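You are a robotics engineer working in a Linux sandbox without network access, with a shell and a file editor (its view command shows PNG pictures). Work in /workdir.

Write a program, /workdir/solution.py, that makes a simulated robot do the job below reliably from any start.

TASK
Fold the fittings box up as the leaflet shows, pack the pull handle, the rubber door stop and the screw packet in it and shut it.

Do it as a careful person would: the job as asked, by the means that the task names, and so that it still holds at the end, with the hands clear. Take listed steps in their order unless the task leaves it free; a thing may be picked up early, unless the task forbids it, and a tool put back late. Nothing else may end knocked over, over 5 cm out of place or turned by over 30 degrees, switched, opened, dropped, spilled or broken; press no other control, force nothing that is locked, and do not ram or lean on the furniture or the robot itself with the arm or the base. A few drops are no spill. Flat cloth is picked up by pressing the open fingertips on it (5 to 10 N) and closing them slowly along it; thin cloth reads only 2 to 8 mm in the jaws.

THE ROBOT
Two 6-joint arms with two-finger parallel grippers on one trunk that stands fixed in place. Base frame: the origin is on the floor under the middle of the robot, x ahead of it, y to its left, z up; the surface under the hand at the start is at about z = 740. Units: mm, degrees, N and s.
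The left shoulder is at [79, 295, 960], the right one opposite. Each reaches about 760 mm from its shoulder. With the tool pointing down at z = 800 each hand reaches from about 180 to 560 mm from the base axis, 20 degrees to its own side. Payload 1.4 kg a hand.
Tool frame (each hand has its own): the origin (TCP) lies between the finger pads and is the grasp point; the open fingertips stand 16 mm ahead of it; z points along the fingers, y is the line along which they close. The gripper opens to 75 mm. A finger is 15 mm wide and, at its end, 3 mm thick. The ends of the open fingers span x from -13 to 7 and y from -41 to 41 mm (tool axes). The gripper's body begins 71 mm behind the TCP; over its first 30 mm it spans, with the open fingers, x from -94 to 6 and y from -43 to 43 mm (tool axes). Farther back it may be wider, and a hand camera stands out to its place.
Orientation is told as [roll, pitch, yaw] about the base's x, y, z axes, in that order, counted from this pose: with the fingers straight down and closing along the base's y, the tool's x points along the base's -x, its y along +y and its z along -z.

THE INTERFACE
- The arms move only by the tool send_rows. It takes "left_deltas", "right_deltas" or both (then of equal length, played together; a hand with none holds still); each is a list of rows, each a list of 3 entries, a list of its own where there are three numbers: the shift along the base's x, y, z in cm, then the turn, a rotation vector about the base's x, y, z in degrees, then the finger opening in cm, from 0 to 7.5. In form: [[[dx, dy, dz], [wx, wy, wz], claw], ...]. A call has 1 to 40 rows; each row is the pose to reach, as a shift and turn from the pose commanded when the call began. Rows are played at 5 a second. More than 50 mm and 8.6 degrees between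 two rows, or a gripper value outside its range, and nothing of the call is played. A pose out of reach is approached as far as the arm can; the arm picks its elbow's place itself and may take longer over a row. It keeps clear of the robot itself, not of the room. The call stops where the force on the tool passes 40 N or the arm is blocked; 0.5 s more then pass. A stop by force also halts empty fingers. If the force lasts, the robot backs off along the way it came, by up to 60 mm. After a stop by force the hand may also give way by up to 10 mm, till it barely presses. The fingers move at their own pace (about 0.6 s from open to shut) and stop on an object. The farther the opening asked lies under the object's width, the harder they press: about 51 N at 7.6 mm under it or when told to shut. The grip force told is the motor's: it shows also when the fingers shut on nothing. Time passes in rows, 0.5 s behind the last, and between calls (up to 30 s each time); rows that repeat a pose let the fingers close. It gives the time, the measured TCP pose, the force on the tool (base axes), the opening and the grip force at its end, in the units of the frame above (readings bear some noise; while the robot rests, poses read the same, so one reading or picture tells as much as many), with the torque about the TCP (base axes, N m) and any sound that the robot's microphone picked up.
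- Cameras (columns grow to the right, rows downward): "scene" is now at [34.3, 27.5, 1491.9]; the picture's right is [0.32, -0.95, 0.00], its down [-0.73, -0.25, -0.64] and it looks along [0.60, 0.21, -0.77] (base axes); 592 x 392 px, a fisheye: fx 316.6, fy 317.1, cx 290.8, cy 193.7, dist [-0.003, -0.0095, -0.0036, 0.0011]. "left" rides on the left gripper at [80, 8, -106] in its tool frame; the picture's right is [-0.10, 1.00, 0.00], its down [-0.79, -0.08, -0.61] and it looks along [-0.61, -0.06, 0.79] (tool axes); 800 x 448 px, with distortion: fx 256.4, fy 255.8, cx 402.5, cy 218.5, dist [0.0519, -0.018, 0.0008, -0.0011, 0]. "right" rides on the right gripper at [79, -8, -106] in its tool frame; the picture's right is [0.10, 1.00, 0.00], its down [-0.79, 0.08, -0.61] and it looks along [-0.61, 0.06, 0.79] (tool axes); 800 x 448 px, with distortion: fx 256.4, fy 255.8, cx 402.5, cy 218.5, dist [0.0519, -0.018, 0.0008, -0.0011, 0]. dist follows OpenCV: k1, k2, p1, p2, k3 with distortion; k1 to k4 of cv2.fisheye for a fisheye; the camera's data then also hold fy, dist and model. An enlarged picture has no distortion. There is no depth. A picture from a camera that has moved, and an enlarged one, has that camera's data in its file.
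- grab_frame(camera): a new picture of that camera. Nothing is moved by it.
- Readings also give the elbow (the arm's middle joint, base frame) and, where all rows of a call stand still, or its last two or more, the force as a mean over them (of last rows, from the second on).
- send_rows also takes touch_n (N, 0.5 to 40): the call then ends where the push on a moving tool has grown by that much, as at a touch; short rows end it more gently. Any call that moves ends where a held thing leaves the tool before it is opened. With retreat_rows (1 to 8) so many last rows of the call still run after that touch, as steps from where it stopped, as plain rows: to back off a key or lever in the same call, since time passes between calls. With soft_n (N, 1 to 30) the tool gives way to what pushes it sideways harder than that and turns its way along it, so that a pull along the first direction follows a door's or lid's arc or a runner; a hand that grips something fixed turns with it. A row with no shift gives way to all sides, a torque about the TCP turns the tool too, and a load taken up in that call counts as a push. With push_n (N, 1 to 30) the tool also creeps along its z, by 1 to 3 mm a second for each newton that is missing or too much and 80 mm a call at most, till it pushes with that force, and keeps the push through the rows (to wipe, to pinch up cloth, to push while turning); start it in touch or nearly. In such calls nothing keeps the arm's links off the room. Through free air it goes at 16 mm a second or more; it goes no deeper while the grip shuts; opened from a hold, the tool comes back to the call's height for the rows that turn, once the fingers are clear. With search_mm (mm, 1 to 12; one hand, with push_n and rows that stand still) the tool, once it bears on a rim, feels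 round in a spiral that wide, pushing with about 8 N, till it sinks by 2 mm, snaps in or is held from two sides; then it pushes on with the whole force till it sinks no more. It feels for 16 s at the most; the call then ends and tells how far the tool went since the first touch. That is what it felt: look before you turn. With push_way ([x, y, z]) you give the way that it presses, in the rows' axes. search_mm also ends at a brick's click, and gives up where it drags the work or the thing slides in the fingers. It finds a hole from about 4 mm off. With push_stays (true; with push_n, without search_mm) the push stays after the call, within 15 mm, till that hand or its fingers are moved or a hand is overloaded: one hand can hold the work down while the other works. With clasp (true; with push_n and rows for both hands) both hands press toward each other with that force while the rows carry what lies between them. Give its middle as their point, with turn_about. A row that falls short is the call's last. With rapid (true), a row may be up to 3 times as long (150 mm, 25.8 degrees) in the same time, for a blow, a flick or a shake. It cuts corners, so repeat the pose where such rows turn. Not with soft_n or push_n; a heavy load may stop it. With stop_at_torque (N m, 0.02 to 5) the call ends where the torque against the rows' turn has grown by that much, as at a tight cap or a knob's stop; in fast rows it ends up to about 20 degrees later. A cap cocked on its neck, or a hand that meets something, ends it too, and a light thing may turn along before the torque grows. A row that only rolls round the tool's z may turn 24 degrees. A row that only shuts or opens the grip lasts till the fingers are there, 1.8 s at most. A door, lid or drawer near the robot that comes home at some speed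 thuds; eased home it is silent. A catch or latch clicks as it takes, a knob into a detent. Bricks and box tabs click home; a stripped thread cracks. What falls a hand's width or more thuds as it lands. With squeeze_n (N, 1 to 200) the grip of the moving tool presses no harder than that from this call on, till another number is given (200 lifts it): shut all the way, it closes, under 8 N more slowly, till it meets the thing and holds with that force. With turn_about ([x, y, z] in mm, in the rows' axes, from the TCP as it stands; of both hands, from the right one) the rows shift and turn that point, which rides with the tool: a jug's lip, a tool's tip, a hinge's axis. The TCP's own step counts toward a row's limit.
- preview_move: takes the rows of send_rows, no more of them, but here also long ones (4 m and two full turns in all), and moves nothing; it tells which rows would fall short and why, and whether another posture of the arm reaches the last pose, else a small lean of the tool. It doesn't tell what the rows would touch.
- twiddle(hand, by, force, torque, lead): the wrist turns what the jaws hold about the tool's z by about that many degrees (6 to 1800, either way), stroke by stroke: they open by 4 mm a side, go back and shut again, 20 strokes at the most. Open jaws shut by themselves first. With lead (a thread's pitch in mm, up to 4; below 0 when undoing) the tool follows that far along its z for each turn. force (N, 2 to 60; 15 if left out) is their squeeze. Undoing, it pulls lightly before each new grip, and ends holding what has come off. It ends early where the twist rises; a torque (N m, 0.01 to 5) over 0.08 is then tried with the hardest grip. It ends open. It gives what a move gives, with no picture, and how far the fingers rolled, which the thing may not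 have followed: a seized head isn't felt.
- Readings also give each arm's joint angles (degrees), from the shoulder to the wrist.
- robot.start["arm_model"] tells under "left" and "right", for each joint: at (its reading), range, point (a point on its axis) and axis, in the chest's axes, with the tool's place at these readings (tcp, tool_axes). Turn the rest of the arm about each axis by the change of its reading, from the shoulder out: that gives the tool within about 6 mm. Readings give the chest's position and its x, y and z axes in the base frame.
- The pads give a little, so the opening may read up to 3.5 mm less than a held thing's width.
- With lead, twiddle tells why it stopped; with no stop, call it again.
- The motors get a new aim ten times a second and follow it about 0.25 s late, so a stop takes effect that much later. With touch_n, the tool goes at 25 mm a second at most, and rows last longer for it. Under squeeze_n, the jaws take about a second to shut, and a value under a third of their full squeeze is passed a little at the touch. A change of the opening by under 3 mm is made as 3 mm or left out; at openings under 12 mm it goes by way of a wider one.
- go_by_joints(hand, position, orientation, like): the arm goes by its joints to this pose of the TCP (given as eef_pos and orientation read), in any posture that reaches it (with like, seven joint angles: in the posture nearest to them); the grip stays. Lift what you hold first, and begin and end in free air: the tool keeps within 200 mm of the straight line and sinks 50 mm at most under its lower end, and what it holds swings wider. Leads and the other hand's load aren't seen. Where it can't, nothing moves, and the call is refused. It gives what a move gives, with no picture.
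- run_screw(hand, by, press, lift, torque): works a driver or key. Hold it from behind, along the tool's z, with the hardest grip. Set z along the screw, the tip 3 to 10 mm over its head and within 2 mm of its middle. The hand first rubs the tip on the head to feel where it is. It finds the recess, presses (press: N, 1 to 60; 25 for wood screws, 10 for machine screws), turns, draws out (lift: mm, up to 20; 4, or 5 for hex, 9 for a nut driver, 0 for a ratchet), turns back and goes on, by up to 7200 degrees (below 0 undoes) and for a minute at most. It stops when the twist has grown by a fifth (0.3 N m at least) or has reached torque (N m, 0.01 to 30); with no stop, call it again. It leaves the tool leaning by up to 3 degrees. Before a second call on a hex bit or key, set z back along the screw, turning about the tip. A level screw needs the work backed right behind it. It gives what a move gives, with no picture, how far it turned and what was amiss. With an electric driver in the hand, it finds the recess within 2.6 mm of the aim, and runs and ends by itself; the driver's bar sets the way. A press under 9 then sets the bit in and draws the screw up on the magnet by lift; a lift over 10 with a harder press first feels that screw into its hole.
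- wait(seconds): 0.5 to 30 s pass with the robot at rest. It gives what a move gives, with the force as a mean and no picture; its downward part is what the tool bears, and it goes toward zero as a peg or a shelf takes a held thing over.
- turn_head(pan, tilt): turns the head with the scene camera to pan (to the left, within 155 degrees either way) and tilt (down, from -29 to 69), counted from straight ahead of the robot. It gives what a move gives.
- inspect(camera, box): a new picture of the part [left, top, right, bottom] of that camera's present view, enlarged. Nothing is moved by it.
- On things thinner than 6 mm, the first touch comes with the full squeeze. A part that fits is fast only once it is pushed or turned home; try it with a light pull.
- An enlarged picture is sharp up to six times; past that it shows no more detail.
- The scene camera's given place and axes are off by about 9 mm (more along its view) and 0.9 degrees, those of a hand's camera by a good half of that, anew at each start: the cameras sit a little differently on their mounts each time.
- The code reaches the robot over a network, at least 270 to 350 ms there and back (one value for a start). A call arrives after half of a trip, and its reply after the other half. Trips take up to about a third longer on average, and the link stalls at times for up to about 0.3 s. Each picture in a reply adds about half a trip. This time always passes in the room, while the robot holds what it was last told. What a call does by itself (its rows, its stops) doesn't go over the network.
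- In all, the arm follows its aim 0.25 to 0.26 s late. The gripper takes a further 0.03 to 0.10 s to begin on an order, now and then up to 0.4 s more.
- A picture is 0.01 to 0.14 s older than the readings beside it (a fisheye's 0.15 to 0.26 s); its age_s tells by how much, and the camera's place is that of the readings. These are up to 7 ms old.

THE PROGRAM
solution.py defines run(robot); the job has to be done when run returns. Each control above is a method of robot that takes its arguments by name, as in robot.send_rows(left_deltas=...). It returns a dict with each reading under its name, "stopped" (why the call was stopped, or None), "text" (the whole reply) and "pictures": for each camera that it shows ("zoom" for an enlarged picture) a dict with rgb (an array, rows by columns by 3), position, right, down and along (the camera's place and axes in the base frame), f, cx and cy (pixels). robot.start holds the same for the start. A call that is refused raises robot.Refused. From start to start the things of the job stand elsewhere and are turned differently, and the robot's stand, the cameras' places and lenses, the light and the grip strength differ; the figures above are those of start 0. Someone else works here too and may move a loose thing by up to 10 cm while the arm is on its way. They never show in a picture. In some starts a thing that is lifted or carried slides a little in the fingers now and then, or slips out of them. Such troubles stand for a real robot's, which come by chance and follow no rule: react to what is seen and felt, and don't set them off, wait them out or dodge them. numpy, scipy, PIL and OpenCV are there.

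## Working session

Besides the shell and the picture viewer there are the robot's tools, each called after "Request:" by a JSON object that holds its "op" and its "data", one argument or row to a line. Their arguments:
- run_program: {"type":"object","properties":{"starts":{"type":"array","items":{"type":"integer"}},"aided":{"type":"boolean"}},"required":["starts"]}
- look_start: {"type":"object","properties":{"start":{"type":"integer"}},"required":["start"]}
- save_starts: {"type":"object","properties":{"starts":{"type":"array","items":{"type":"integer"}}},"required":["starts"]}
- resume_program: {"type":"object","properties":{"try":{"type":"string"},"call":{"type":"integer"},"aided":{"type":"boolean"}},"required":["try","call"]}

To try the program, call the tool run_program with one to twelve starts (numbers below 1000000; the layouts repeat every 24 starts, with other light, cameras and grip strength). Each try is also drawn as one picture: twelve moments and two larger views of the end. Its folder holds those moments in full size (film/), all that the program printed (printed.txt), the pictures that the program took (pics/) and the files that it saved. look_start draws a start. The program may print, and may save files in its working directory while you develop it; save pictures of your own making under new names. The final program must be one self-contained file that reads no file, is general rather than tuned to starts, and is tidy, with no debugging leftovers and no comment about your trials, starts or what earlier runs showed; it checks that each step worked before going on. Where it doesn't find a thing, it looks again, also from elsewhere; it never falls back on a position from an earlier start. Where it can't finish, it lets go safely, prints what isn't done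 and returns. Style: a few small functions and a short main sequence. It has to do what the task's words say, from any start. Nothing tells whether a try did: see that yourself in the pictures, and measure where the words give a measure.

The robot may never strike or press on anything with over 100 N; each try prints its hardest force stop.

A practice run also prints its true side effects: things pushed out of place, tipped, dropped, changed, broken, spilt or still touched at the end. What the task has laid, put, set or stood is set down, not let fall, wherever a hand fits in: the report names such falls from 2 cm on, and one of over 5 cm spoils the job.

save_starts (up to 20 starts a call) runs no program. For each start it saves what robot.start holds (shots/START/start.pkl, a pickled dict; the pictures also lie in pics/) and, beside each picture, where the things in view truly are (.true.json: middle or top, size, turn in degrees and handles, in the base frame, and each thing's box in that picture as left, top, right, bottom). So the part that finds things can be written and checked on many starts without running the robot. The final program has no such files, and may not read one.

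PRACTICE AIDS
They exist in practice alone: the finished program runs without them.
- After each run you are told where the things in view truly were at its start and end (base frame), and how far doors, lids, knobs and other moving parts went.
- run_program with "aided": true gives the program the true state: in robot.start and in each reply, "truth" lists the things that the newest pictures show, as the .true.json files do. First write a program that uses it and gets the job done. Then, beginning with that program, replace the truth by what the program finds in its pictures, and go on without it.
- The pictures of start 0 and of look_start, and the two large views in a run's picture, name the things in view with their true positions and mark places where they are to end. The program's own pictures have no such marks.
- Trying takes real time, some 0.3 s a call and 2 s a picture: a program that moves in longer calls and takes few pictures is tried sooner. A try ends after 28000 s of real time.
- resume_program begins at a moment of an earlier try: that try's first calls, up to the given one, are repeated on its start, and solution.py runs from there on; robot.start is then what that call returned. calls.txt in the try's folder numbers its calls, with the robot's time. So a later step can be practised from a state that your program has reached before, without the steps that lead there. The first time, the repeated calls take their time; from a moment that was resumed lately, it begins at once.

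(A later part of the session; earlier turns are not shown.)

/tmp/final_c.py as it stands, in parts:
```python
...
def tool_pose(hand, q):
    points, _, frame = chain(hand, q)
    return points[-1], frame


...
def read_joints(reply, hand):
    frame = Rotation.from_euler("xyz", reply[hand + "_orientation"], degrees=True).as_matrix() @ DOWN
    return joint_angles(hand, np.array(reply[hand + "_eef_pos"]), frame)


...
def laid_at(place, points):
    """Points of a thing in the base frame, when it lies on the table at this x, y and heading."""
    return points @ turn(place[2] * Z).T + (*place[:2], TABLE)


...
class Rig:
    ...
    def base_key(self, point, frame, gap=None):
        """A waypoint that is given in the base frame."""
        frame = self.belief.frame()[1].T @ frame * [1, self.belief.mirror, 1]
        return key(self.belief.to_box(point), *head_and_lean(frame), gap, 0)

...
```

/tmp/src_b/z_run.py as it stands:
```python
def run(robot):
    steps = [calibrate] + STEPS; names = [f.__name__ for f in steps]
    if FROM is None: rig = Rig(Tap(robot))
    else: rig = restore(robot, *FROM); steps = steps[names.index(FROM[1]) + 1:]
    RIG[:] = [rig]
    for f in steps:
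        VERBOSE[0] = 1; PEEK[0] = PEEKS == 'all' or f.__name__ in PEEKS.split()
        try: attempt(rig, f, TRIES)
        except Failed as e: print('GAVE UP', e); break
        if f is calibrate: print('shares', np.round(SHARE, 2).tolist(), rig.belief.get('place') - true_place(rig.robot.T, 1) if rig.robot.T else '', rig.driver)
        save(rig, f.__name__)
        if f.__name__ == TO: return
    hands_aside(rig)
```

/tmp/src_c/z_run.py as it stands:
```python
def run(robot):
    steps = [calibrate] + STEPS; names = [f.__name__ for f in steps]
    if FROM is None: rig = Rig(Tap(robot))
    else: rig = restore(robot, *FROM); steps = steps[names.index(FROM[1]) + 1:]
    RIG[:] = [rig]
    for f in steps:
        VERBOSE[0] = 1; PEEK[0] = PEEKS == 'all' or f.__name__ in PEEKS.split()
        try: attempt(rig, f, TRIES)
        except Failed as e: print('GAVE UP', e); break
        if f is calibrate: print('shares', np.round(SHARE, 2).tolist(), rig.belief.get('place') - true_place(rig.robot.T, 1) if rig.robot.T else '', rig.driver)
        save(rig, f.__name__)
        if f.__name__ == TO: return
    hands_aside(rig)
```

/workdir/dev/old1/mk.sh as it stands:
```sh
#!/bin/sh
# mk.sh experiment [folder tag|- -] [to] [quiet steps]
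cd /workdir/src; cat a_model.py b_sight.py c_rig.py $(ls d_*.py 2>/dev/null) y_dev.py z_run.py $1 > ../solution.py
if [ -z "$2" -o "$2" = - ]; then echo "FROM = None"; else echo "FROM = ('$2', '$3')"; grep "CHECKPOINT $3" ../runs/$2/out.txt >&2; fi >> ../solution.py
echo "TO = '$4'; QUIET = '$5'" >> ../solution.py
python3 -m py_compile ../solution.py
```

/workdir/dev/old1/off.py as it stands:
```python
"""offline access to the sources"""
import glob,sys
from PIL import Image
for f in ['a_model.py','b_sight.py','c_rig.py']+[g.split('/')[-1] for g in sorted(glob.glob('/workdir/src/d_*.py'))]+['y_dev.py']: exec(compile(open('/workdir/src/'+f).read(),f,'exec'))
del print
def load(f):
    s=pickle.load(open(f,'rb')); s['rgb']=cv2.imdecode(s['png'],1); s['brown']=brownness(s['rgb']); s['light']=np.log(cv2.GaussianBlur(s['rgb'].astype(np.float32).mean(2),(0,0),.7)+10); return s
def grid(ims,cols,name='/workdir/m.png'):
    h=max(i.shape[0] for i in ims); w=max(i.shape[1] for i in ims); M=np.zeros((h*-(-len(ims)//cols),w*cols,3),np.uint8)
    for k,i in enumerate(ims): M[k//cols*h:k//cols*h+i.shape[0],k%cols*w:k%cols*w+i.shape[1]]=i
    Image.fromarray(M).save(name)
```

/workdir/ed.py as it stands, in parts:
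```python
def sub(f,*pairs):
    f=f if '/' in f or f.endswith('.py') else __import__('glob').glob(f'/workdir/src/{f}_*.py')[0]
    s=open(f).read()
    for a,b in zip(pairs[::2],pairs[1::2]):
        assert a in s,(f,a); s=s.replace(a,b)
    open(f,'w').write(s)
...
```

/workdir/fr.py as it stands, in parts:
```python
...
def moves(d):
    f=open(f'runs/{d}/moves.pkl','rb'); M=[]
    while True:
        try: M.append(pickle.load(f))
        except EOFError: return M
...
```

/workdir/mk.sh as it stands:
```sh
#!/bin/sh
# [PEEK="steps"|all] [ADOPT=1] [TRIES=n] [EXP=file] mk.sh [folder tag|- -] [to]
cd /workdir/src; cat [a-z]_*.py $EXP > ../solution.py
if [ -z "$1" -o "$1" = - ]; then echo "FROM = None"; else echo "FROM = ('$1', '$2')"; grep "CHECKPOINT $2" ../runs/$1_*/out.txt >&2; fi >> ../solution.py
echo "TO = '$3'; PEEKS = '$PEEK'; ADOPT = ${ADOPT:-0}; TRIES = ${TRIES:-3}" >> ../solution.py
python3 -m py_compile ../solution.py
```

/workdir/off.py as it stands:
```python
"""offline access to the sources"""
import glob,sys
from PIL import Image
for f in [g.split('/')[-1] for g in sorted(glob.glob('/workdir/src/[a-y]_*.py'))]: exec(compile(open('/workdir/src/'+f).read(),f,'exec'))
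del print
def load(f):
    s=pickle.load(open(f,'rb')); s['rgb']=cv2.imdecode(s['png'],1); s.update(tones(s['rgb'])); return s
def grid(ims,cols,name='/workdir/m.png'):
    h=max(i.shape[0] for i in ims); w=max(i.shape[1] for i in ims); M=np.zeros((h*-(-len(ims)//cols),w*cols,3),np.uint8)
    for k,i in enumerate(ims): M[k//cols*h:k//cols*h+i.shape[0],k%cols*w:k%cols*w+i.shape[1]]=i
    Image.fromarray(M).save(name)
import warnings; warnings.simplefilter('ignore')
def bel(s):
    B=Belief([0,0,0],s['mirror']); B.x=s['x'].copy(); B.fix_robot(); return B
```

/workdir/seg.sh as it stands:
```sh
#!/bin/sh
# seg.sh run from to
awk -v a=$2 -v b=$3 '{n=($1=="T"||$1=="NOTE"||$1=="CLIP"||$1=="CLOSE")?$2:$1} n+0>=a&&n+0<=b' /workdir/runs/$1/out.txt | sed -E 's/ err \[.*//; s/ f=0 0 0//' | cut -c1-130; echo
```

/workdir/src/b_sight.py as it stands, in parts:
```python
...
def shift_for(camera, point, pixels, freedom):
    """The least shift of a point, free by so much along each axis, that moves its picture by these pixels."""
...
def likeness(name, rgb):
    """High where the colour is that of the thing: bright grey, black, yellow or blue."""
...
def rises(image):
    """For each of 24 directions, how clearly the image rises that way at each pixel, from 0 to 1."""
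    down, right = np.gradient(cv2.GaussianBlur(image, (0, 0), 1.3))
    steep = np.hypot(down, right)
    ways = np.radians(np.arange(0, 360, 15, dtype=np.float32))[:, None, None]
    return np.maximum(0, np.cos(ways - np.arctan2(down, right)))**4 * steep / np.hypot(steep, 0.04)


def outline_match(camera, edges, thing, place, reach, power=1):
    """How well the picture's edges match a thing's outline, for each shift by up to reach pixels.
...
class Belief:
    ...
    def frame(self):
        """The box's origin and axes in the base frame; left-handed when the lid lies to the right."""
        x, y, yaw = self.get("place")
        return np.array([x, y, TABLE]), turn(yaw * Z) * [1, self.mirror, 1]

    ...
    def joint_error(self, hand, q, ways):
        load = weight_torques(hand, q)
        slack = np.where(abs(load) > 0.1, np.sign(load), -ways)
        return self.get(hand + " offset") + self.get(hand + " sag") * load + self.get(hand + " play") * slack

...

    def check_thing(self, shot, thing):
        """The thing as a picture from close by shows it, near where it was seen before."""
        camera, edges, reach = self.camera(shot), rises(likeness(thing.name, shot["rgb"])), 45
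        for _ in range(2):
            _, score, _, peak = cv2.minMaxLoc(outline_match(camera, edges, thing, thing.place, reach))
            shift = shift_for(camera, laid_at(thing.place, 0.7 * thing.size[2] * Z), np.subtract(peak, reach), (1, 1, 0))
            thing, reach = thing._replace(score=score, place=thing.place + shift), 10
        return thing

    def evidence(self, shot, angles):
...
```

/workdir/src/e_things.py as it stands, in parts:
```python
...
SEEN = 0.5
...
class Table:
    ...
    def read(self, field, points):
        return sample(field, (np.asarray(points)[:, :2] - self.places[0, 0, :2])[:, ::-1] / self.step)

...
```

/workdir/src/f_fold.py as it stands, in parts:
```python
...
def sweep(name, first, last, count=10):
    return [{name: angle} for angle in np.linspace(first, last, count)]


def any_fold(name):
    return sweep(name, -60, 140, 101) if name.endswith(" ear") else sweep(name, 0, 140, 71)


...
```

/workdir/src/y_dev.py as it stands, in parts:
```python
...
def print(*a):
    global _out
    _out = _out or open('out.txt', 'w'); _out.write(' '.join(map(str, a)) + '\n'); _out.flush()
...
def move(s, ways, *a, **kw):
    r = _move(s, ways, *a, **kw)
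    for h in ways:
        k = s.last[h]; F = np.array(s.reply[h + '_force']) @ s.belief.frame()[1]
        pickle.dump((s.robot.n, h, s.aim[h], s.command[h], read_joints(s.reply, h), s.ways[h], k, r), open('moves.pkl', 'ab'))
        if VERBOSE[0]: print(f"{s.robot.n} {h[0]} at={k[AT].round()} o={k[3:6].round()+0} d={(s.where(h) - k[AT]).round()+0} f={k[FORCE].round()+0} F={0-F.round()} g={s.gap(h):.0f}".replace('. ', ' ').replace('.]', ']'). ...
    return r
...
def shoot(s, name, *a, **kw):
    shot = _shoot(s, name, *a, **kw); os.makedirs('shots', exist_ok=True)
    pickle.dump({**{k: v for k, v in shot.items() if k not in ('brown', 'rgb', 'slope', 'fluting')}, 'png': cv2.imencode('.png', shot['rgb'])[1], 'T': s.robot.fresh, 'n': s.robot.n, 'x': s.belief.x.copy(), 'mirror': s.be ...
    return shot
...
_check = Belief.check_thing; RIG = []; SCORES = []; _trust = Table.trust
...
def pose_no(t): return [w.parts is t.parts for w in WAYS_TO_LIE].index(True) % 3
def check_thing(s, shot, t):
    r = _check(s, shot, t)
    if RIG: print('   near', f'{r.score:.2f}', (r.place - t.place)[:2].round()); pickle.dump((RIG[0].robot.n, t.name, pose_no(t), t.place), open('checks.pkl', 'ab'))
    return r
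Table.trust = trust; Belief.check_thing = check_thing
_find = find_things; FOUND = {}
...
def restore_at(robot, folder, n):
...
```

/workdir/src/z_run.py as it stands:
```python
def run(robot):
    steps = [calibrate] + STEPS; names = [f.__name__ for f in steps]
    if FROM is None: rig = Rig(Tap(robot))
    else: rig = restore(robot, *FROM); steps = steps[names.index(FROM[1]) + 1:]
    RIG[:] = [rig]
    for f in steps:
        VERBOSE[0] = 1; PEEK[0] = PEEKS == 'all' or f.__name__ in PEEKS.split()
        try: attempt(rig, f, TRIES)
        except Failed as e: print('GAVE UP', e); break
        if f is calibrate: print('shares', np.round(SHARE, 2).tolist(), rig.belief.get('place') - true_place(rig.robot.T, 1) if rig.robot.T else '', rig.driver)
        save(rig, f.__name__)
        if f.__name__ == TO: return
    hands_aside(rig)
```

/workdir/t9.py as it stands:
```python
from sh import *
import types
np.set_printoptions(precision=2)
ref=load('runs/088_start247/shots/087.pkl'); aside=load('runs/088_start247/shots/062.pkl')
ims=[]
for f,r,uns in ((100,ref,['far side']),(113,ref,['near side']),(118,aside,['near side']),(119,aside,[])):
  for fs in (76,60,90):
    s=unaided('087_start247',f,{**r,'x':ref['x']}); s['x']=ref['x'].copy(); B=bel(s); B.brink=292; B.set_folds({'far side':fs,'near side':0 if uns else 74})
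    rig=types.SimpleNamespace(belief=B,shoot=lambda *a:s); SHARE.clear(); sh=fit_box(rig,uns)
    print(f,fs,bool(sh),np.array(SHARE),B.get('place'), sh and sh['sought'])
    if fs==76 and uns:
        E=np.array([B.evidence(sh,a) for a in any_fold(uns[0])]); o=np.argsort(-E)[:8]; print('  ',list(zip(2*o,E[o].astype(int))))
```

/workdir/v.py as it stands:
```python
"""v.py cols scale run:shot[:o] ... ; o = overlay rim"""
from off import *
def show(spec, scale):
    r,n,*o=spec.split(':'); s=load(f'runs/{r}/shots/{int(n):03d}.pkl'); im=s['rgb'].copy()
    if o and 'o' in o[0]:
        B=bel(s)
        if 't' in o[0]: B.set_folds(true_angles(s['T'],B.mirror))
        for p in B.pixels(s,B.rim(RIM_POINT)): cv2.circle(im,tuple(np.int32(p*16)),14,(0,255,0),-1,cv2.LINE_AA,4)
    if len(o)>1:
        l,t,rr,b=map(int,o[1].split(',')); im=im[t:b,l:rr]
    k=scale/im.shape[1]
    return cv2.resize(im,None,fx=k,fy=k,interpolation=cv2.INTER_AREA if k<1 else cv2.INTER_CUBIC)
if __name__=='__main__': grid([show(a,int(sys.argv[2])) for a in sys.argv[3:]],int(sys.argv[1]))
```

```bash
cd /workdir && sed -i 's/for fs in (76,60,90)/for fs in (122,130)/' t9.py && python3 t9.py; python3 - <<'P'
import json
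for f in (5,33,34,69,75,82,85,100,113,118,119,121,124,129,130,132,135,140):
    c=json.load(open(f'/workdir/runs/087_start247/pics/{f:03d}_zoom.json')); print(f,[round(v,4) for v in c['along']],round(c['f']),c['cx'],c['cy'])
P
```

```text
100 122 True [0.65 0.65 0.65 0.65] [395.06 -96.52  -0.25] 92
100 130 True [0.64 0.64 0.64 0.64] [395.06 -96.52  -0.26] 90
113 122 False [0.44 0.44 0.26] [399.86 -92.04   0.78] None
113 130 False [0.54 0.54 0.28] [399.86 -92.04   0.78] None
118 122 False [0.54 0.52 0.54] [399.86 -92.04   0.78] None
118 130 True [0.63 0.63 0.63 0.63] [396.11 -96.9   -0.37] 178
119 122 False [0.52 0.52 0.52] [399.86 -92.04   0.78] None
119 130 True [0.63 0.62 0.63 0.62] [396.08 -96.91  -0.36] 178
5 [0.4679, 0.0001, -0.8838] 750 210.2 276.9
33 [0.4679, 0.0001, -0.8838] 741 216.2 265.8
34 [0.4679, 0.0001, -0.8838] 741 216.2 265.8
69 [0.4679, 0.0001, -0.8838] 741 216.2 265.8
75 [0.4679, 0.0001, -0.8838] 731 265.8 250.5
82 [0.4679, 0.0001, -0.8838] 735 272.7 247.7
85 [0.4682, 0.0, -0.8836] 730 262.9 243.6
100 [0.4682, 0.0, -0.8836] 730 262.9 243.6
113 [0.4682, 0.0, -0.8836] 730 262.9 243.6
118 [0.4679, 0.0001, -0.8838] 734 264.3 247.6
119 [0.4679, 0.0001, -0.8838] 734 264.3 247.6
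121 [0.4679, 0.0001, -0.8838] 734 264.3 247.6
124 [0.4682, 0.0, -0.8836] 730 262.9 243.6
129 [0.4679, 0.0001, -0.8838] 734 264.3 247.6
130 [0.4679, 0.0001, -0.8838] 730 262.9 243.6
132 [0.4679, 0.0001, -0.8838] 734 264.3 247.6
135 [0.4682, 0.0, -0.8836] 730 262.9 243.6
140 [0.4679, 0.0001, -0.8838] 734 264.3 247.6
```

```bash
cd /workdir && python3 - <<'P'
from ed import *
sub('f','sweep(name, 0, 140, 71)','sweep(name, 0, 104, 53)')
P
cat src/e_things.py
```

```text
# ---------------------------------------------------------------- the things to be packed

Grip = namedtuple("Grip", "cost hand point frame pitch opening thing")
PACKING_PITCH = 12
SEEN = 0.5
BLANK_ROOM = whole((105, -185), (155, -135), (155, 135), (142, 250), (88, 314))
WORK_ROOM = whole((55, -230), (55, -190), (105, -190), (135, -140), (600, -140), (600, 315), (45, 315), (45, 350))


class Table:
    """A plan of the table: how far each spot is from what lies or stands there, and from the room the box needs."""

    def __init__(self, rig):
        belief, self.step = rig.belief, 4
        rgb, self.places = belief.plan(rig.shoot("scene"), (420, 0), 640, self.step, 0)
        on_the_way = [(self.places.reshape(-1, 3) - (x, y, 0)) @ turn(yaw * Z) * (1, belief.mirror, 1)
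                      for x, y, yaw in np.linspace(belief.get("place"), work_place(rig), 8)]
        covered = [within(BLANK_ROOM, points) for points in on_the_way] + [within(WORK_ROOM, on_the_way[-1])]
        covered = np.reshape(covered, (-1, *rgb.shape[:2]))
        off_box = self.step * distance_from(covered[0])
        self.free = bare_table(rgb, (off_box > 15) & (off_box < 50) & (self.places[..., 0] > 230)) | (off_box < 25)
        self.apart = self.step * distance_from(covered.any(0))
        self.short_of_table = self.places[..., 0] < belief.brink + 30
        rim = belief.rim(RIM_POINT)
        self.walls = belief.to_base(rim[rim[:, 2] > 10])

    def read(self, field, points):
        return sample(field, (np.asarray(points)[:, :2] - self.places[0, 0, :2])[:, ::-1] / self.step)

    def room(self, thing, also_free=False):
        """How far each spot is from anything but this thing."""
        own = np.linalg.norm(self.places[..., :2] - thing.place[:2], axis=2) < max(thing.size) / 2 + 28
        return self.step * distance_from(~(self.free | own | also_free))

    def trust(self, thing):
        """1 if table or box lies round most of a thing that is seen, down to a half if none does."""
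        return min(1, 0.5 + 0.8 * self.read(self.free.astype(float), girth(thing, 28)).mean())

    def free_to(self):
        """The x up to which nothing stands behind the box's work place."""
        x, y, _ = self.places[~self.free].T
        return x[(x > WORK_X + 100) & (abs(y) < 200)].min(initial=np.inf)

    def in_the_way(self, thing):
        return self.read(self.apart, girth(thing)).min() < 6

    def clear_height(self, start, end):
        """The height at which the fingertips pass the box between two points."""
        near = cdist(self.walls[:, :2], np.linspace(start[:2], end[:2], 20)).min(1) < 120
        return self.walls[near, 2].max(initial=TABLE + 30) + 55

    def spare_spot(self, grip):
        """A free spot beside the box's room, where the same hand takes the thing easily."""
        hand, length, width = grip.hand, max(grip.thing.size), grip.thing.size[1]
        apart = cv2.erode(self.apart, np.ones(((length - width) // self.step + 1, 1))) - width / 2
        reach = np.linalg.norm((self.places - shoulder(hand))[..., :2], axis=2)
        cost = (20 * np.maximum(0, 18 - apart) + 5 * np.maximum(0, abs(reach - 365) - 125)
                + 5 * np.maximum(0, abs(self.places[..., 1] - 290 * SIDE[hand]) - 130)
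                + 5 * np.maximum(0, 280 + 2 * landing_pitch(grip) - self.places[..., 0])
                + 0.1 * np.linalg.norm(self.places[..., :2] - (400, 280 * SIDE[hand]), axis=2)
                - np.interp(self.room(grip.thing) - length / 2, (-60, 10, 80), (-300, 0, 40)))
        return self.places.reshape(-1, 3)[cost.argmin()]


def find_things(rig, table, missed):
    """Where and how the things lie; the hands' cameras look for what the head does not see."""
    found = {thing.name: thing for thing in WAYS_TO_LIE}
    for camera, side in (("scene", 1), ("scene", -1), *SIDE.items()):
        if camera == "scene":
            shot = rig.shoot(camera, (490, 270 * side), 340)
        elif any(thing.score < SEEN for thing in found.values()):
            rig.move({camera: [within_reach(rig, camera, np.array([420, 250 * side, TABLE + 250]), gap=75)]}, hold=1)
            shot = rig.shoot(camera)
            hands_aside(rig)
        else:
            break
        spots = np.array(list(product(range(230, 800, 100), side * np.arange(50, 560, 100), [TABLE])))
        for thing in rig.belief.search_things(shot, spots, WAYS_TO_LIE):
            misses = sum(miss.name == thing.name and np.hypot(*(miss.place - thing.place)[:2]) < 25 for miss in missed)
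            score = thing.score * table.trust(thing) * 0.9**misses
            if score > found[thing.name].score:
                found[thing.name] = thing._replace(score=score)
    for thing in found.values():
        if thing.score < SEEN:
            raise Failed(f"the {thing.name} was not found")
    return list(found.values())


def hand_parts(opening):
    """Where the hand's body, camera, wrist and fingers lie from the fingertips, and the room that each wants."""
    parts = np.array([[-90, 0, -90, 60], [90, 0, -125, 70], [65, 0, -185, 85]]
                     + [[0, side * (opening / 2 + 2 + back / 4), -back, 12] for side in (-1, 1) for back in (0, 18, 35)])
    return parts[:, :3], parts[:, 3]


def grips_on(thing):
    """The ways for either hand near it to take a thing; upright, square and narrow ones cost least."""
    hands = [hand for hand, side in SIDE.items() if thing.place[1] * side > -60]
    for hand, (across, width), side, skew, pitch, roll in product(
            hands, thing.grips.items(), (0, 180), (0, -10, 10, -20, 20),
            (PACKING_PITCH, 0, 20, 28, 36, 43, 50), (0, -10, 10, -20, 20, -28, 28)):
        head, slant = thing.place[2] + across + side + skew, abs(np.sin(np.radians(roll)))
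        if width * slant < 8 and width + abs(skew) / 2 <= 65 and abs(head % 360 - 180) <= 130:
            ahead = -turn(head * Z) @ X
            frame = turn(roll * ahead) @ attitude(head, pitch * ahead)
            point = np.array([*thing.place[:2], TABLE + 2 + (width / 2 + 15) * slant])
            point += 6 * frame[:, 2] * (1, 1, 0) - ahead * max(0, pitch - 40)
            cost = abs(pitch - PACKING_PITCH) + 2 * abs(roll) + 1.5 * abs(skew) + 1.5 * max(0, width - 40)
            yield Grip(cost, hand, point, frame, pitch, min(75, width + abs(skew) / 2 + 30), thing)


def plan_grips(rig, table, thing, things):
    """Grips on a thing, the best first: within the joints' ranges and clear of the box and of other things."""
    room, grips = table.room(thing, table.short_of_table), []
    solids = KDTree(np.concatenate([table.walls] + [girth(other) for other in things if other is not thing]))
    for grip in grips_on(thing):
        q = joint_angles(grip.hand, grip.point - grip.frame @ TIP, grip.frame)
        beyond = np.maximum(0, [3 * (24 - q[2]), *(abs(q[3:]) - (82, 82, 105))]).sum()
        beyond += abs(allowed(grip.hand, q) - q).sum()
        parts, wanted = hand_parts(grip.opening)
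        parts = grip.point + parts @ grip.frame.T
        lowness = np.interp(parts[:, 2] - TABLE, (50, 110, 200), (1.25, 0.25, 0.1))
        crowding = (np.maximum(0, wanted - table.read(room, parts)) @ lowness
                    + 150 * np.maximum(0, 1 - solids.query(parts)[0] / wanted).sum()
                    + 3 * np.linalg.norm(rig.berth(grip.hand, q, 50)))
        strain = abs(q[5]) / 20 + 1.5 * max(0, 48 - q[2]) + 30 * beyond
        grips.append(grip._replace(cost=grip.cost + strain + crowding))
    return sorted(grips, key=lambda grip: grip.cost)


def holds(rig, hand):
    return rig.gap(hand) > 1.5


def clear_of_body(rig, grip):
    """If the arm gets to a grip without meeting the robot, with some room to spare."""
    inward = unit((shoulder(grip.hand) - grip.point) * (1, 1, 0))
    q = joint_angles(grip.hand, grip.point + 8 * inward - 6 * Z - grip.frame @ TIP, grip.frame)
    rows = [rig.delta(grip.hand, rig.command[grip.hand], np.r_[allowed(grip.hand, q), 75])]
    return "would meet" not in rig.robot.preview_move(**{grip.hand + "_deltas": rows})["text"]


def raised(rig, hand, point, frame, height):
    return within_reach(rig, hand, np.array([*point[:2], max(point[2], height)]), frame)


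def pick_up(rig, table, grips):
    """Takes a thing, if the hand's camera still sees it there on the way down; gives the grip, or None."""
    grip = next((grip for grip in grips[:60] if clear_of_body(rig, grip)), grips[0])
    hand, thing, ahead = grip.hand, grip.thing, grip.frame[:, 2]
    over = grip.point - (35 + thing.size[2]) * ahead + 25 * Z
    high = raised(rig, hand, over, grip.frame, table.clear_height(over, shoulder(hand)))
    hover = within_reach(rig, hand, over, grip.frame)
    rig.move({hand: [above_shoulder(rig, hand), key(gap=75), high, hover]}, hold=1)
    for back in (15 + thing.size[2], 0):
        thing = rig.belief.check_thing(rig.shoot(hand), thing)
        if thing.score < 0.8 * SEEN:
            rig.move({hand: [hover, high]})
            return None
        point = grip.point + thing.place - grip.thing.place
        rig.move({hand: [rig.base_key(point - back * ahead, grip.frame, grip.opening)]}, 18, hold=1)
    rig.grasp(hand, 15)
    rig.move({hand: [hover, high]}, 20)
    return grip if holds(rig, hand) else None


def set_down(rig, table, grip, point, frame):
    """Carries a thing to over a point, lowers it there and lets go; tells if it stayed in the fingers so long."""
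    hand, start = grip.hand, rig.belief.to_base(rig.where(grip.hand))
    height, near = table.clear_height(start, point), within_reach(rig, hand, point + 55 * Z, frame)
    rig.move({hand: [raised(rig, hand, start, grip.frame, height), raised(rig, hand, point, frame, height)]}, 30)
    if holds(rig, hand):
        rig.move({hand: [near, within_reach(rig, hand, point, frame)]}, 18, hold=2)
    held = holds(rig, hand)
    if held:
        rig.move({hand: [key(gap=min(75, rig.gap(hand) + 16))]}, hold=2)
    rig.move({hand: [near] * held + [raised(rig, hand, point, frame, table.clear_height(point, shoulder(hand)))]}, 30)
    return held


def landing_pitch(grip):
    """The pitch at which a thing is put down beside the box; one that stood on end is tipped till it lies."""
    if on_end(grip.thing):
        return grip.pitch + (32 if grip.pitch < 20 else -32)
    return min(grip.pitch, 10 + grip.pitch / 2)


def move_aside(rig, table, grip):
    set_down(rig, table, grip, table.spare_spot(grip) + Z, attitude(180, (landing_pitch(grip), 0)))


def picked_up(rig, wanted):
    """Picks up the wanted things, the far ones last, till a new look shows none."""
    missed = []
    for _ in range(10):
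        hands_aside(rig)
        look(rig)
        table = Table(rig)
        things = find_things(rig, table, missed)
        choices = [plan_grips(rig, table, thing, things) for thing in things if wanted(table, thing)]
        if not choices:
            return
        grips = min(choices, key=lambda grips: max(20, grips[0].pitch))
        rig.laid.discard(grips[0].thing.name)
        grip = pick_up(rig, table, grips)
        if grip:
            yield table, grip
        else:
            missed.append(grips[0].thing)
    raise Failed(f"the {grips[0].thing.name} could not be brought to its place")


def clear_table(rig):
    """Moves things that lie in the box's room to within easy reach beside it."""
    for table, grip in picked_up(rig, Table.in_the_way):
        move_aside(rig, table, grip)
    rig.free_to = Table(rig).free_to()


def place_box(rig, edge=0):
    """Draws the box to its work place, or so much nearer that a finger has room beyond the edge at this u.

    A second draw aims past the place by what the box lagged behind the fingers."""
    rig.work_x = np.clip(rig.free_to - edge - 5, WORK_X - 38, WORK_X)
    goal = work_place(rig)
    for lag in (0, 0.7, 0.7, 1, 1):
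        if out_of_place(rig) > 1:
            slide_box(rig, goal + lag * np.clip(goal - rig.belief.get("place"), (-20, -20, -5), (20, 20, 5)))
    if out_of_place(rig) > 1:
        raise Failed("the box could not be drawn into reach")


def packed(rig, thing):
    """If a thing was laid in the box and lies there, clear of where the flap and the wings come down."""
    return thing.name in rig.laid and (abs(rig.belief.to_box(girth(thing))[:, :2] - (0, 10)) < (86, 64)).all()


def pack(rig):
    """Lays the things in the box; one that has to be taken at a slant is first put down within easy reach."""
    for table, grip in picked_up(rig, lambda _, thing: on_end(thing) or not packed(rig, thing)):
        frame = turn(rig.belief.get("place")[2] * Z) @ attitude(180, ((grip.pitch + 3 * PACKING_PITCH) / 4, 0))
        if grip.pitch > 20 or on_end(grip.thing):
            move_aside(rig, table, grip)
        elif set_down(rig, table, grip, rig.belief.to_base((*PLACES_IN_BOX[grip.thing.name], CARD + 1)), frame):
            rig.laid.add(grip.thing.name)
```

```bash
cd /workdir && grep -E "found|PICK|near |NOTE|CHECK" runs/088_start250/out.txt | cut -c1-200; ./seg.sh 088_start250 256 275
```

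```text
CHECKPOINT calibrate 25 t=52
   found 29 pull [427,368,159] 0.93/0.43 e8 rubb [222,414,0] 0.84/0.42 e7 scre [749,-301,90] 0.81/0.36 e7
CHECKPOINT clear_table 30 t=52
CHECKPOINT fold_sides 64 t=179
CHECKPOINT fold_back_ears 88 t=248
CHECKPOINT fold_front_ears 112 t=316
NOTE 146 ['heard: click, click']
CHECKPOINT fold_front 153 t=432
CHECKPOINT fold_wings 182 t=524
CHECKPOINT fold_flap 197 t=566
CHECKPOINT raise_back 215 t=618
   near 0.89 [-5.  7.]
   near 0.84 [-1.  1.]
PICK 228 pull c2 p12 g16
   found 237 pull [391,44,0] 0.86/0.44 e5
   near 0.83 [-7.  7.]
   near 0.75 [-0. -2.]
PICK 247 rubb c64 p12 g36
   found 256 rubb [331,100,0] 0.88/0.45 e5
   near 0.63 [20. -1.]
   near 0.64 [-2.  6.]
NOTE 262 ['stopped in row 5 (right hand): the arm was blocked (hand on something outside); the commanded pose is now the measured one']
PICK 271 scre None
   found 276 scre [747,-278,96] 0.67/0.22 e7
   near 0.64 [18.  2.]
   near 0.65 [-1. -4.]
PICK 284 scre c72 p50 g59
   found 293 scre [398,-304,90] 0.90/0.22 e9
   near 0.89 [-1. -2.]
   near 0.90 [-0.  1.]
PICK 301 scre c20 p0 g39
   found 310 scre [419,90,174] 0.85/0.22 e6
CHECKPOINT pack 310 t=875
258 r at=311 374 62 o=185 50 5 d=0 -2 -2 F=-2 0 -3 g=75
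260 r at=346 376 24 o=185 50 5 d=1 2 -1 F=9 0 -2 g=75
NOTE 262 ['stopped in row 5 (right hand): the arm was blocked (hand on something outside); the commanded pose is now the measured 
262 r at=371 373 2 o=185 50 5 d=24 2 44 F=4 0 0 g=75
264 r at=395 375 46 o=186 57 5 d=-8 0 -18 F=2 0 -1 g=0
271 r at=311 374 85 o=185 50 5 d=16 -2 26 F=-8 1 2 g=0
272 r at=-170 556 250 o=179 0 0 d=-1 1 -1 F=1 3 1 g=0
   T 273  | saw  fit 0.95
```

```bash
cd /workdir && ./seg.sh 088_start250 277 290; ls runs/088_start250/shots | sed -n '/25[0-9]\|2[678][0-9]/p' | tr '\n' ' '; python3 v.py 2 600 088_start250:256 088_start250:261 088_start250:276 088_start250:281
```

```text
278 r at=311 363 62 o=173 50 -6 d=-6 -1 -7 F=1 0 -2 g=75
280 r at=344 359 24 o=173 50 -6 d=-2 -1 -1 F=9 -1 -2 g=75
282 r at=369 360 2 o=173 50 -6 d=15 -1 30 F=9 2 -5 g=74
283 r at=369 360 2 o=173 50 -6 d=4 -1 6 F=8 0 -3 g=59
284 r at=311 363 85 o=173 50 -6 d=12 0 19 F=-6 1 2 g=59
285 r at=12 387 85 o=179 35 0 d=-1 2 -2 F=-4 0 1 g=59
286 r at=12 387 1 o=179 35 0 d=5 1 5 F=1 0 -6 g=59
287 r at=12 387 1 o=179 35 0 d=2 0 1 F=0 0 -3 g=75
288 r at=12 387 85 o=179 35 0 d=1 0 0 F=1 -1 3 g=75
289 r at=-170 556 250 o=179 0 0 d=-3 1 0 F=2 3 2 g=75
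   T 290  | saw  fit 0.97

253.pkl 254.pkl 255.pkl 256.pkl 259.pkl 261.pkl 273.pkl 274.pkl 275.pkl 276.pkl 279.pkl 281.pkl 
```

View /workdir/m.png

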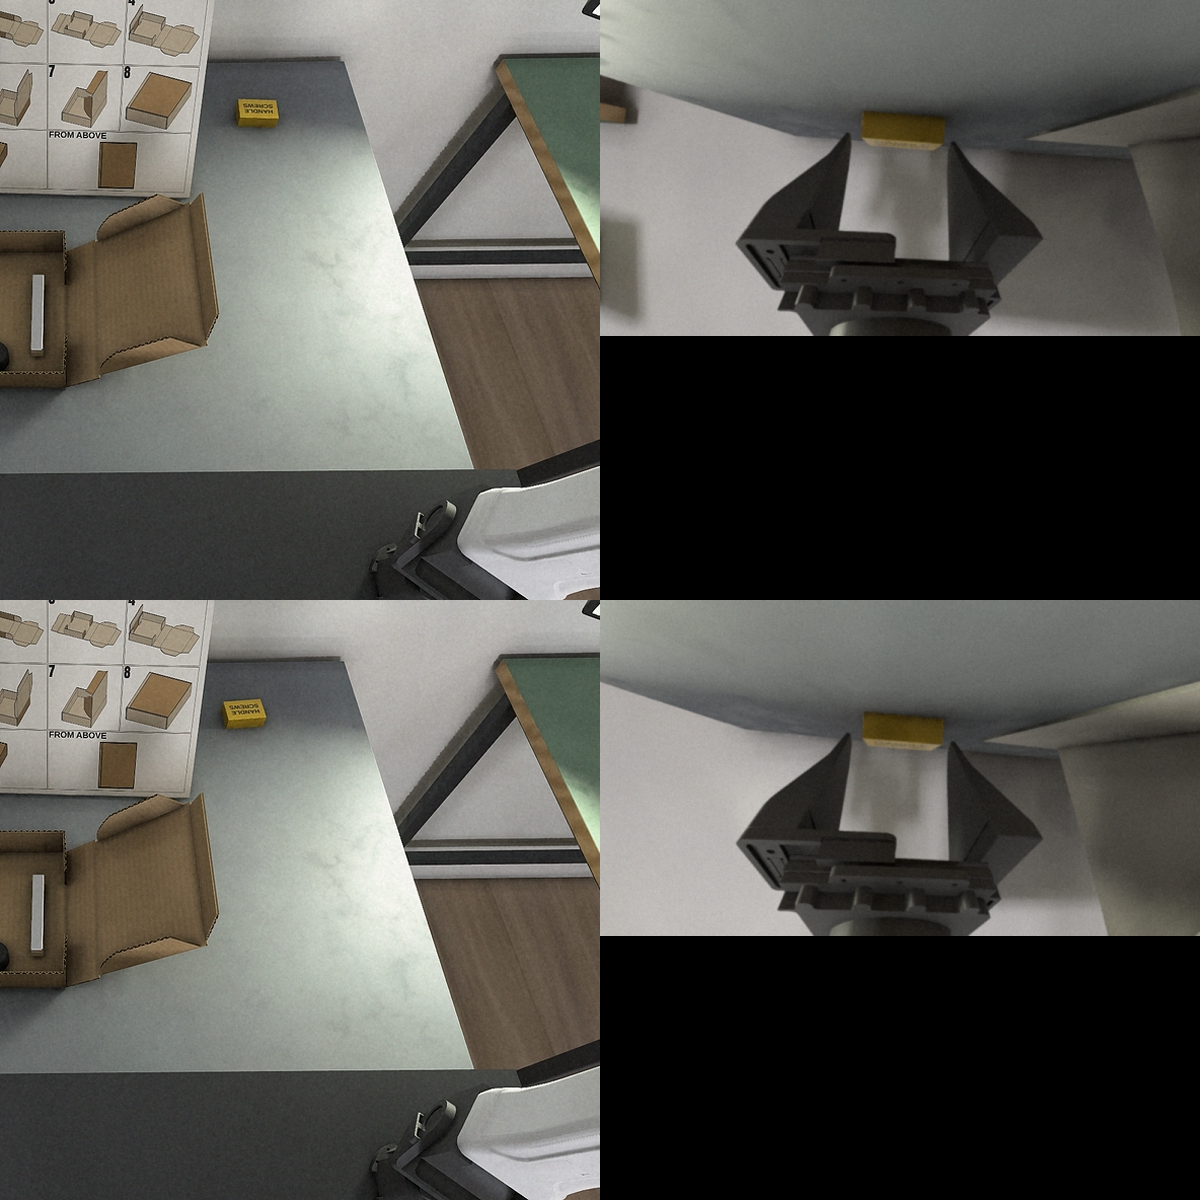

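```bash
cd /workdir && python3 - <<'P'
import pickle,numpy as np
np.set_printoptions(precision=1,suppress=True)
f=open('runs/088_start250/moves.pkl','rb')
try:
    while 1:
        n,h,aim,cmd,rd,ways,last,_=pickle.load(f)
        if n in(258,260,262,271,280,282,283,284): print(n,'aim',aim[1:4],'cmd',cmd[1:4],'read',rd[1:4],ways[1:4])
except EOFError: pass
P
sed -n '258,272p;280,284p' runs/088_start250/calls.txt | cut -c1-80 | tr '\n' ';'; grep -h "PICK.*p\(43\|50\)" runs/0[78]*/out.txt -H | cut -c6-
```

```text
258 aim [57.5 69.1  1.8] cmd [59.3 70.1  0.5] read [57.9 68.4  2.5] [ 1.  1. -1.]
260 aim [71.4 50.4  6.6] cmd [73.3 49.   7.8] read [71.8 49.9  6.6] [ 1. -1.  1.]
262 aim [85.9 20.7 14.8] cmd [85.9 20.7 14.8] read [85.9 20.7 14.8] [ 1. -1.  1.]
271 aim [55.3 67.8  5.3] cmd [52.6 66.3  6.6] read [55.  64.7  4.9] [-1. -1.  1.]
280 aim [70.5 52.2  5.5] cmd [72.5 50.7  6.8] read [70.2 53.1  5.1] [ 1. -1.  1.]
282 aim [85.2 27.4 15.7] cmd [87.2 25.9 16.9] read [83.1 27.7 13.1] [ 1. -1.  1.]
283 aim [85.2 27.4 15.7] cmd [87.2 26.  17. ] read [84.8 27.7 14.7] [ 1. -1.  1.]
284 aim [55.2 67.8  5.1] cmd [52.6 66.4  6.4] read [55.3 64.8  6. ] [-1. -1.  1.]
258 743.9 s send_rows;259 744.1 s grab_frame;260 746.6 s send_rows;261 747.0 s grab_frame;262 749.8 s send_rows;263 754.6 s send_rows;264 755.7 s go_by_joints;265 757.0 s wait;266 758.3 s wait;267 759.6 s wait;268 761.0 s wait;269 762.3 s wait;270 763.6 s wait;271 766.5 s send_rows;272 772.5 s send_rows;280 797.9 s send_rows;281 798.3 s grab_frame;282 800.5 s send_rows;283 803.3 s send_rows;284 806.0 s send_rows;075_start1/out.txt:PICK 64 scre c34 p43 g39
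075_start3/out.txt:PICK 299 scre c75 p50 g59
075_start5/out.txt:PICK 288 scre c38 p43 g39
079_start17/out.txt:PICK 53 scre c36 p43 g39
079_start23/out.txt:PICK 306 rubb c56 p50 g35
088_start250/out.txt:PICK 284 scre c72 p50 g59
```

```bash
cd /workdir && cat > /tmp/x.py <<'P'
def run(robot):
    rig = restore_at(robot, '088', 261); hand = 'right'
    a, b = rig.last[hand].copy(), rig.later[0][2]
    for t in (.25, .5, .75, 1):
        rig.move({hand: [a + t * (b - a)]}, 8, hold=1)
        print('   ', rig.aim[hand], read_joints(rig.reply, hand))
        rig.shoot(hand); rig.shoot('scene', (700, -290), 130)
P
EXP=/tmp/x.py ./mk.sh - -
```

```text
(no output)
```

Request:
{"op": "resume_program", "data": {
  "try": "088_start250",
  "call": 261,
  "aided": true
}}

```text
start 250: the program ran to its end; ended at 757 s after 12 calls; force stops 0; side effects: none; picture: runs/094_start250/film.png
truly, at the start (base frame, mm): fittings box middle [383.0, -77.0, 741.0], turned -162.0 degrees; pull handle middle [435.0, 369.0, 750.0], turned -20.0 degrees; fittings box inside top [384.0, -78.0, 743.0], turned -162.0 degrees; rubber door stop middle [229.0, 414.0, 750.0], turned 108.0 degrees; screw packet middle [755.0, -298.0, 750.0], turned 87.0 degrees; fittings box right side middle [263.0, -115.0, 741.0], turned to 0.0 degrees (shut 90.0, open 0.0); fittings box front wall middle [352.0, 20.0, 741.0], turned to -0.0 degrees (shut 90.0, open 0.0); fittings box right front ear middle [232.0, -17.0, 741.0], turned to -0.0 degrees (shut 90.0, open 0.0); fittings box back wall middle [414.0, -173.0, 741.0], turned to -0.0 degrees (shut 90.0, open 0.0); fittings box wall top middle [344.0, 46.0, 741.0], turned to -0.0 degrees (shut 90.0, open 0.0); fittings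 box right back ear middle [294.0, -211.0, 741.0], turned to 0.0 degrees (shut 90.0, open 0.0); fittings box inner wall middle [336.0, 73.0, 741.0], turned to -0.0 degrees (shut 90.0, open 0.0); fittings box left side middle [503.0, -38.0, 741.0], turned to 0.0 degrees (shut 90.0, open 0.0); fittings box left front ear middle [472.0, 59.0, 741.0], turned to -0.0 degrees (shut 90.0, open 0.0); fittings box left back ear middle [534.0, -134.0, 741.0], turned to 0.0 degrees (shut 90.0, open 0.0); fittings box lid middle [443.0, -265.0, 741.0], turned to 0.0 degrees (shut 90.0, open 0.0)
truly, at the end (base frame, mm): fittings box middle [400.0, 84.0, 741.0], turned 180.0 degrees; pull handle middle [396.0, 46.0, 753.0], turned 0.0 degrees; fittings box inside top [400.0, 82.0, 743.0], turned 180.0 degrees; rubber door stop middle [336.0, 101.0, 753.0], turned 33.0 degrees; screw packet middle [755.0, -298.0, 750.0], turned 87.0 degrees; electric cross screwdriver middle [484.0, 520.0, 899.0], turned -90.0 degrees; hanger screw middle [370.0, 503.0, 762.0], turned 0.0 degrees; hanger screw middle [370.0, 528.0, 762.0], turned 0.0 degrees; hanger screw middle [370.0, 553.0, 762.0], turned 0.0 degrees; way bar (green end pushed in: it drives in; red: o middle [479.0, 520.0, 848.0], slid to 5.0 (shut -5.0, open 5.0); hanger screw middle [370.0, 578.0, 762.0], turned 0.0 degrees; screw block middle [370.0, 540.0, 750.0], turned -90.0 degrees; hub cap middle [300.0, 655.0, 745.0], turned 0.0 degrees; box leaflet middle [699.0, 29.0, 873.0], turned -93.0 degrees; electric cross screwdriver shaft middle [485.0, 520.0, 795.0], turned to -0.0 degrees (shut 0.0, open 360.0); fittings box left lid wing middle [495.0, -81.0, 831.0], turned to 92.6 degrees (shut 90.0, open 0.0)
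truly, parts that move: fittings box right side turns from 90 (shut) to 0 (open) degrees: 0 at the start, 0 to 138.7 on the way, 89.1 at the end; fittings box front wall turns from 90 (shut) to 0 (open) degrees: -0 at the start, -0.1 to 93 on the way, 89.4 at the end; fittings box right front ear turns from 90 (shut) to 0 (open) degrees: -0 at the start, -7.3 to 139.8 on the way, 89.6 at the end; fittings box back wall turns from 90 (shut) to 0 (open) degrees: -0 at the start, -0.1 to 90.5 on the way, 36.7 at the end; fittings box wall top turns from 90 (shut) to 0 (open) degrees: -0 at the start, -0.1 to 89.4 on the way, 87.5 at the end; fittings box right back ear turns from 90 (shut) to 0 (open) degrees: 0 at the start, -7.3 to 163.5 on the way, 87.6 at the end; fittings box inner wall turns from 90 (shut) to 0 (open) degrees: -0 at the start, -0.1 to 108.7 on the way, 91.7 at the end; fittings box left side turns from 90 (shut) to 0 (open) degrees: 0 at the start, 0 to 137.3 on the way, 89.1 at the end
```

```bash
cd /workdir && cat runs/094_start250/out.txt | cut -c1-200; python3 v.py 4 380 094_start250:{263,266,269,272}:n:200,80,600,380 094_start250:{264,267,270,273}
```

```text
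DRIVER 262 send_rows [484, 520, 899, -90, 0]
262 r at=353 376 19 o=185 50 5 d=0 0 -1 f=0 0 0 F=8 -1 0 g=75
    [ 0.4 74.3 45.9  8.2  2.8  2.3] [ 0.3 74.7 45.2  8.7  2.8  2.3]
265 r at=359 375 13 o=185 50 5 d=-1 0 -1 f=0 0 0 F=10 0 -1 g=75
    [ 0.4 77.5 40.5 10.3  2.9  2.3] [ 0.5 77.4 41.2  9.9  3.   2.5]
268 r at=365 374 8 o=185 50 5 d=2 -1 1 f=0 0 0 F=1 0 -3 g=75
    [ 0.5 81.5 33.8 13.2  2.8  2.3] [ 0.5 81.9 32.8 13.4  2.7  2.1]
271 r at=371 373 2 o=185 50 5 d=21 -2 39 f=0 0 0 F=5 0 -6 g=75
    [ 0.5 87.3 23.1 18.   2.9  2.4] [ 0.6 85.3 22.6 14.2  3.1  2.4]
```

View /workdir/m.png

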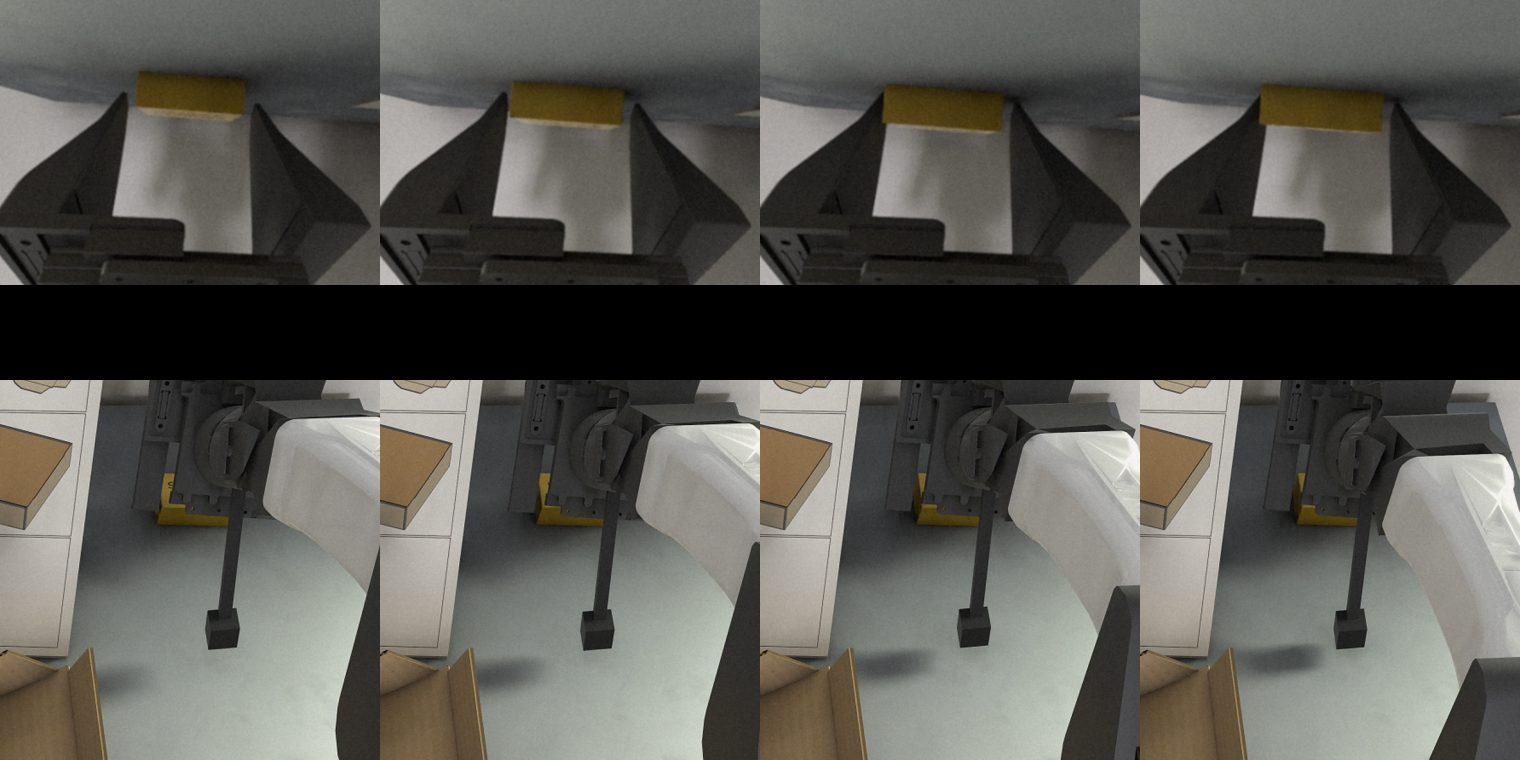

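```bash
cd /workdir && python3 - <<'P'
from off import *
for r,ns in (('094_start250',(263,266,269,272)),):
  for n in ns:
    s=load(f'runs/{r}/shots/{n}.pkl'); q=s['joints']['right'][0]; p,R=tool_pose('right',q)
    print(n,s['position'],np.degrees(np.arcsin(s['along'][2])).round(1),'| from reply',p+R@[79,-8,-106],np.degrees(np.arcsin((R@[-.61,.06,.79])[2])).round(1), bel(s).joint_error('right',q,s['joints']['right'][1]))
P
tail -13 runs/094_start250/calls.txt | tr '\n' ';'
```

```text
263 [ 605.1 -302.6  779.9] -0.8 | from reply [ 605.4 -302.7  779.4] -0.8 [ 1.1 -0.3  0.5  1.6  2.9  2.6]
266 [ 609.7 -301.6  773.1] -0.8 | from reply [ 610.2 -301.4  772.9] -0.7 [ 1.1 -0.3  0.5  1.6  2.9  2.6]
269 [ 618.2 -301.   769. ] -0.5 | from reply [ 618.7 -301.   768.6] -0.4 [ 1.1 -0.3  0.5  1.6  3.   2.7]
272 [ 637.6 -300.5  778.3] 3.9 | from reply [ 643.1 -300.4  786.8] 5.6 [ 1.2 -0.3  0.5  1.6  2.9  2.6]
261 747.0 s grab_frame;262 748.8 s send_rows;263 749.1 s grab_frame;264 749.6 s inspect;265 751.2 s send_rows;266 751.5 s grab_frame;267 752.0 s inspect;268 753.7 s send_rows;269 754.0 s grab_frame;270 754.5 s inspect;271 756.2 s send_rows;272 756.5 s grab_frame;273 757.0 s inspect;
```

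```bash
cd /workdir && grep -n "check_thing" src/*.py | cut -c1-60; python3 - <<'P'
from ed import *
sub('b','''    def check_thing(self, shot, thing):
        """The thing as a picture from close by shows it, near where it was seen before."""
        camera, edges, reach = self.camera(shot), rises(likeness(thing.name, shot["rgb"])), 45
        for _ in range(2):
            _, score, _, peak = cv2.minMaxLoc(outline_match(camera, edges, thing, thing.place, reach))
            shift = shift_for(camera, laid_at(thing.place, 0.7 * thing.size[2] * Z), np.subtract(peak, reach), (1, 1, 0))
            thing, reach = thing._replace(score=score, place=thing.place + shift), 10
        return thing
''','''    def check_thing(self, shot, thing, shift):
        """How well a picture from close by shows the thing near this shift from its place, and the shift it shows."""
        camera, edges = self.camera(shot), rises(likeness(thing.name, shot["rgb"]))
        middle = laid_at(thing.place, 0.7 * thing.size[2] * Z)
        for reach in (45, 10):
            moved = {**camera, "position": camera["position"] - shift}
            _, score, _, peak = cv2.minMaxLoc(outline_match(moved, edges, thing, thing.place, reach))
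            shift = shift + shift_for(moved, middle, np.subtract(peak, reach), (1, 1, 0.25))
        return score, shift
''')
sub('e','''hand, thing, ahead = grip.hand, grip.thing, grip.frame[:, 2]''','''hand, thing, ahead, shift = grip.hand, grip.thing, grip.frame[:, 2], np.zeros(3)''',
'''        thing = rig.belief.check_thing(rig.shoot(hand), thing)
        if thing.score < 0.8 * SEEN:''','''        score, shift = rig.belief.check_thing(rig.shoot(hand), thing, shift)
        if score < 0.8 * SEEN:''',
'''        point = grip.point + thing.place - grip.thing.place
        rig.move({hand: [rig.base_key(point - back''','''        rig.move({hand: [rig.base_key(grip.point + shift - back''')
s=open('src/y_dev.py').read()
a=s.index('def check_thing(s'); b=s.index('Table.trust = trust')
s=s[:a]+'''def check_thing(s, *a):
    r = _check(s, *a)
    if RIG: print('   near', f'{r[0]:.2f}', r[1].round())
    return r
'''+s[b:]
open('src/y_dev.py','w').write(s)
P
./mk.sh 088 raise_back
```

```text
src/b_sight.py:258:    def check_thing(self, shot, thing):
src/e_things.py:156:        thing = rig.belief.check_thing(r
src/y_dev.py:97:_check = Belief.check_thing; RIG = []; SCORE
src/y_dev.py:100:def check_thing(s, shot, t):
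src/y_dev.py:104:Table.trust = trust; Belief.check_thing = c../runs/088_start247/out.txt:CHECKPOINT raise_back 237 t=668
../runs/088_start250/out.txt:CHECKPOINT raise_back 215 t=618
```

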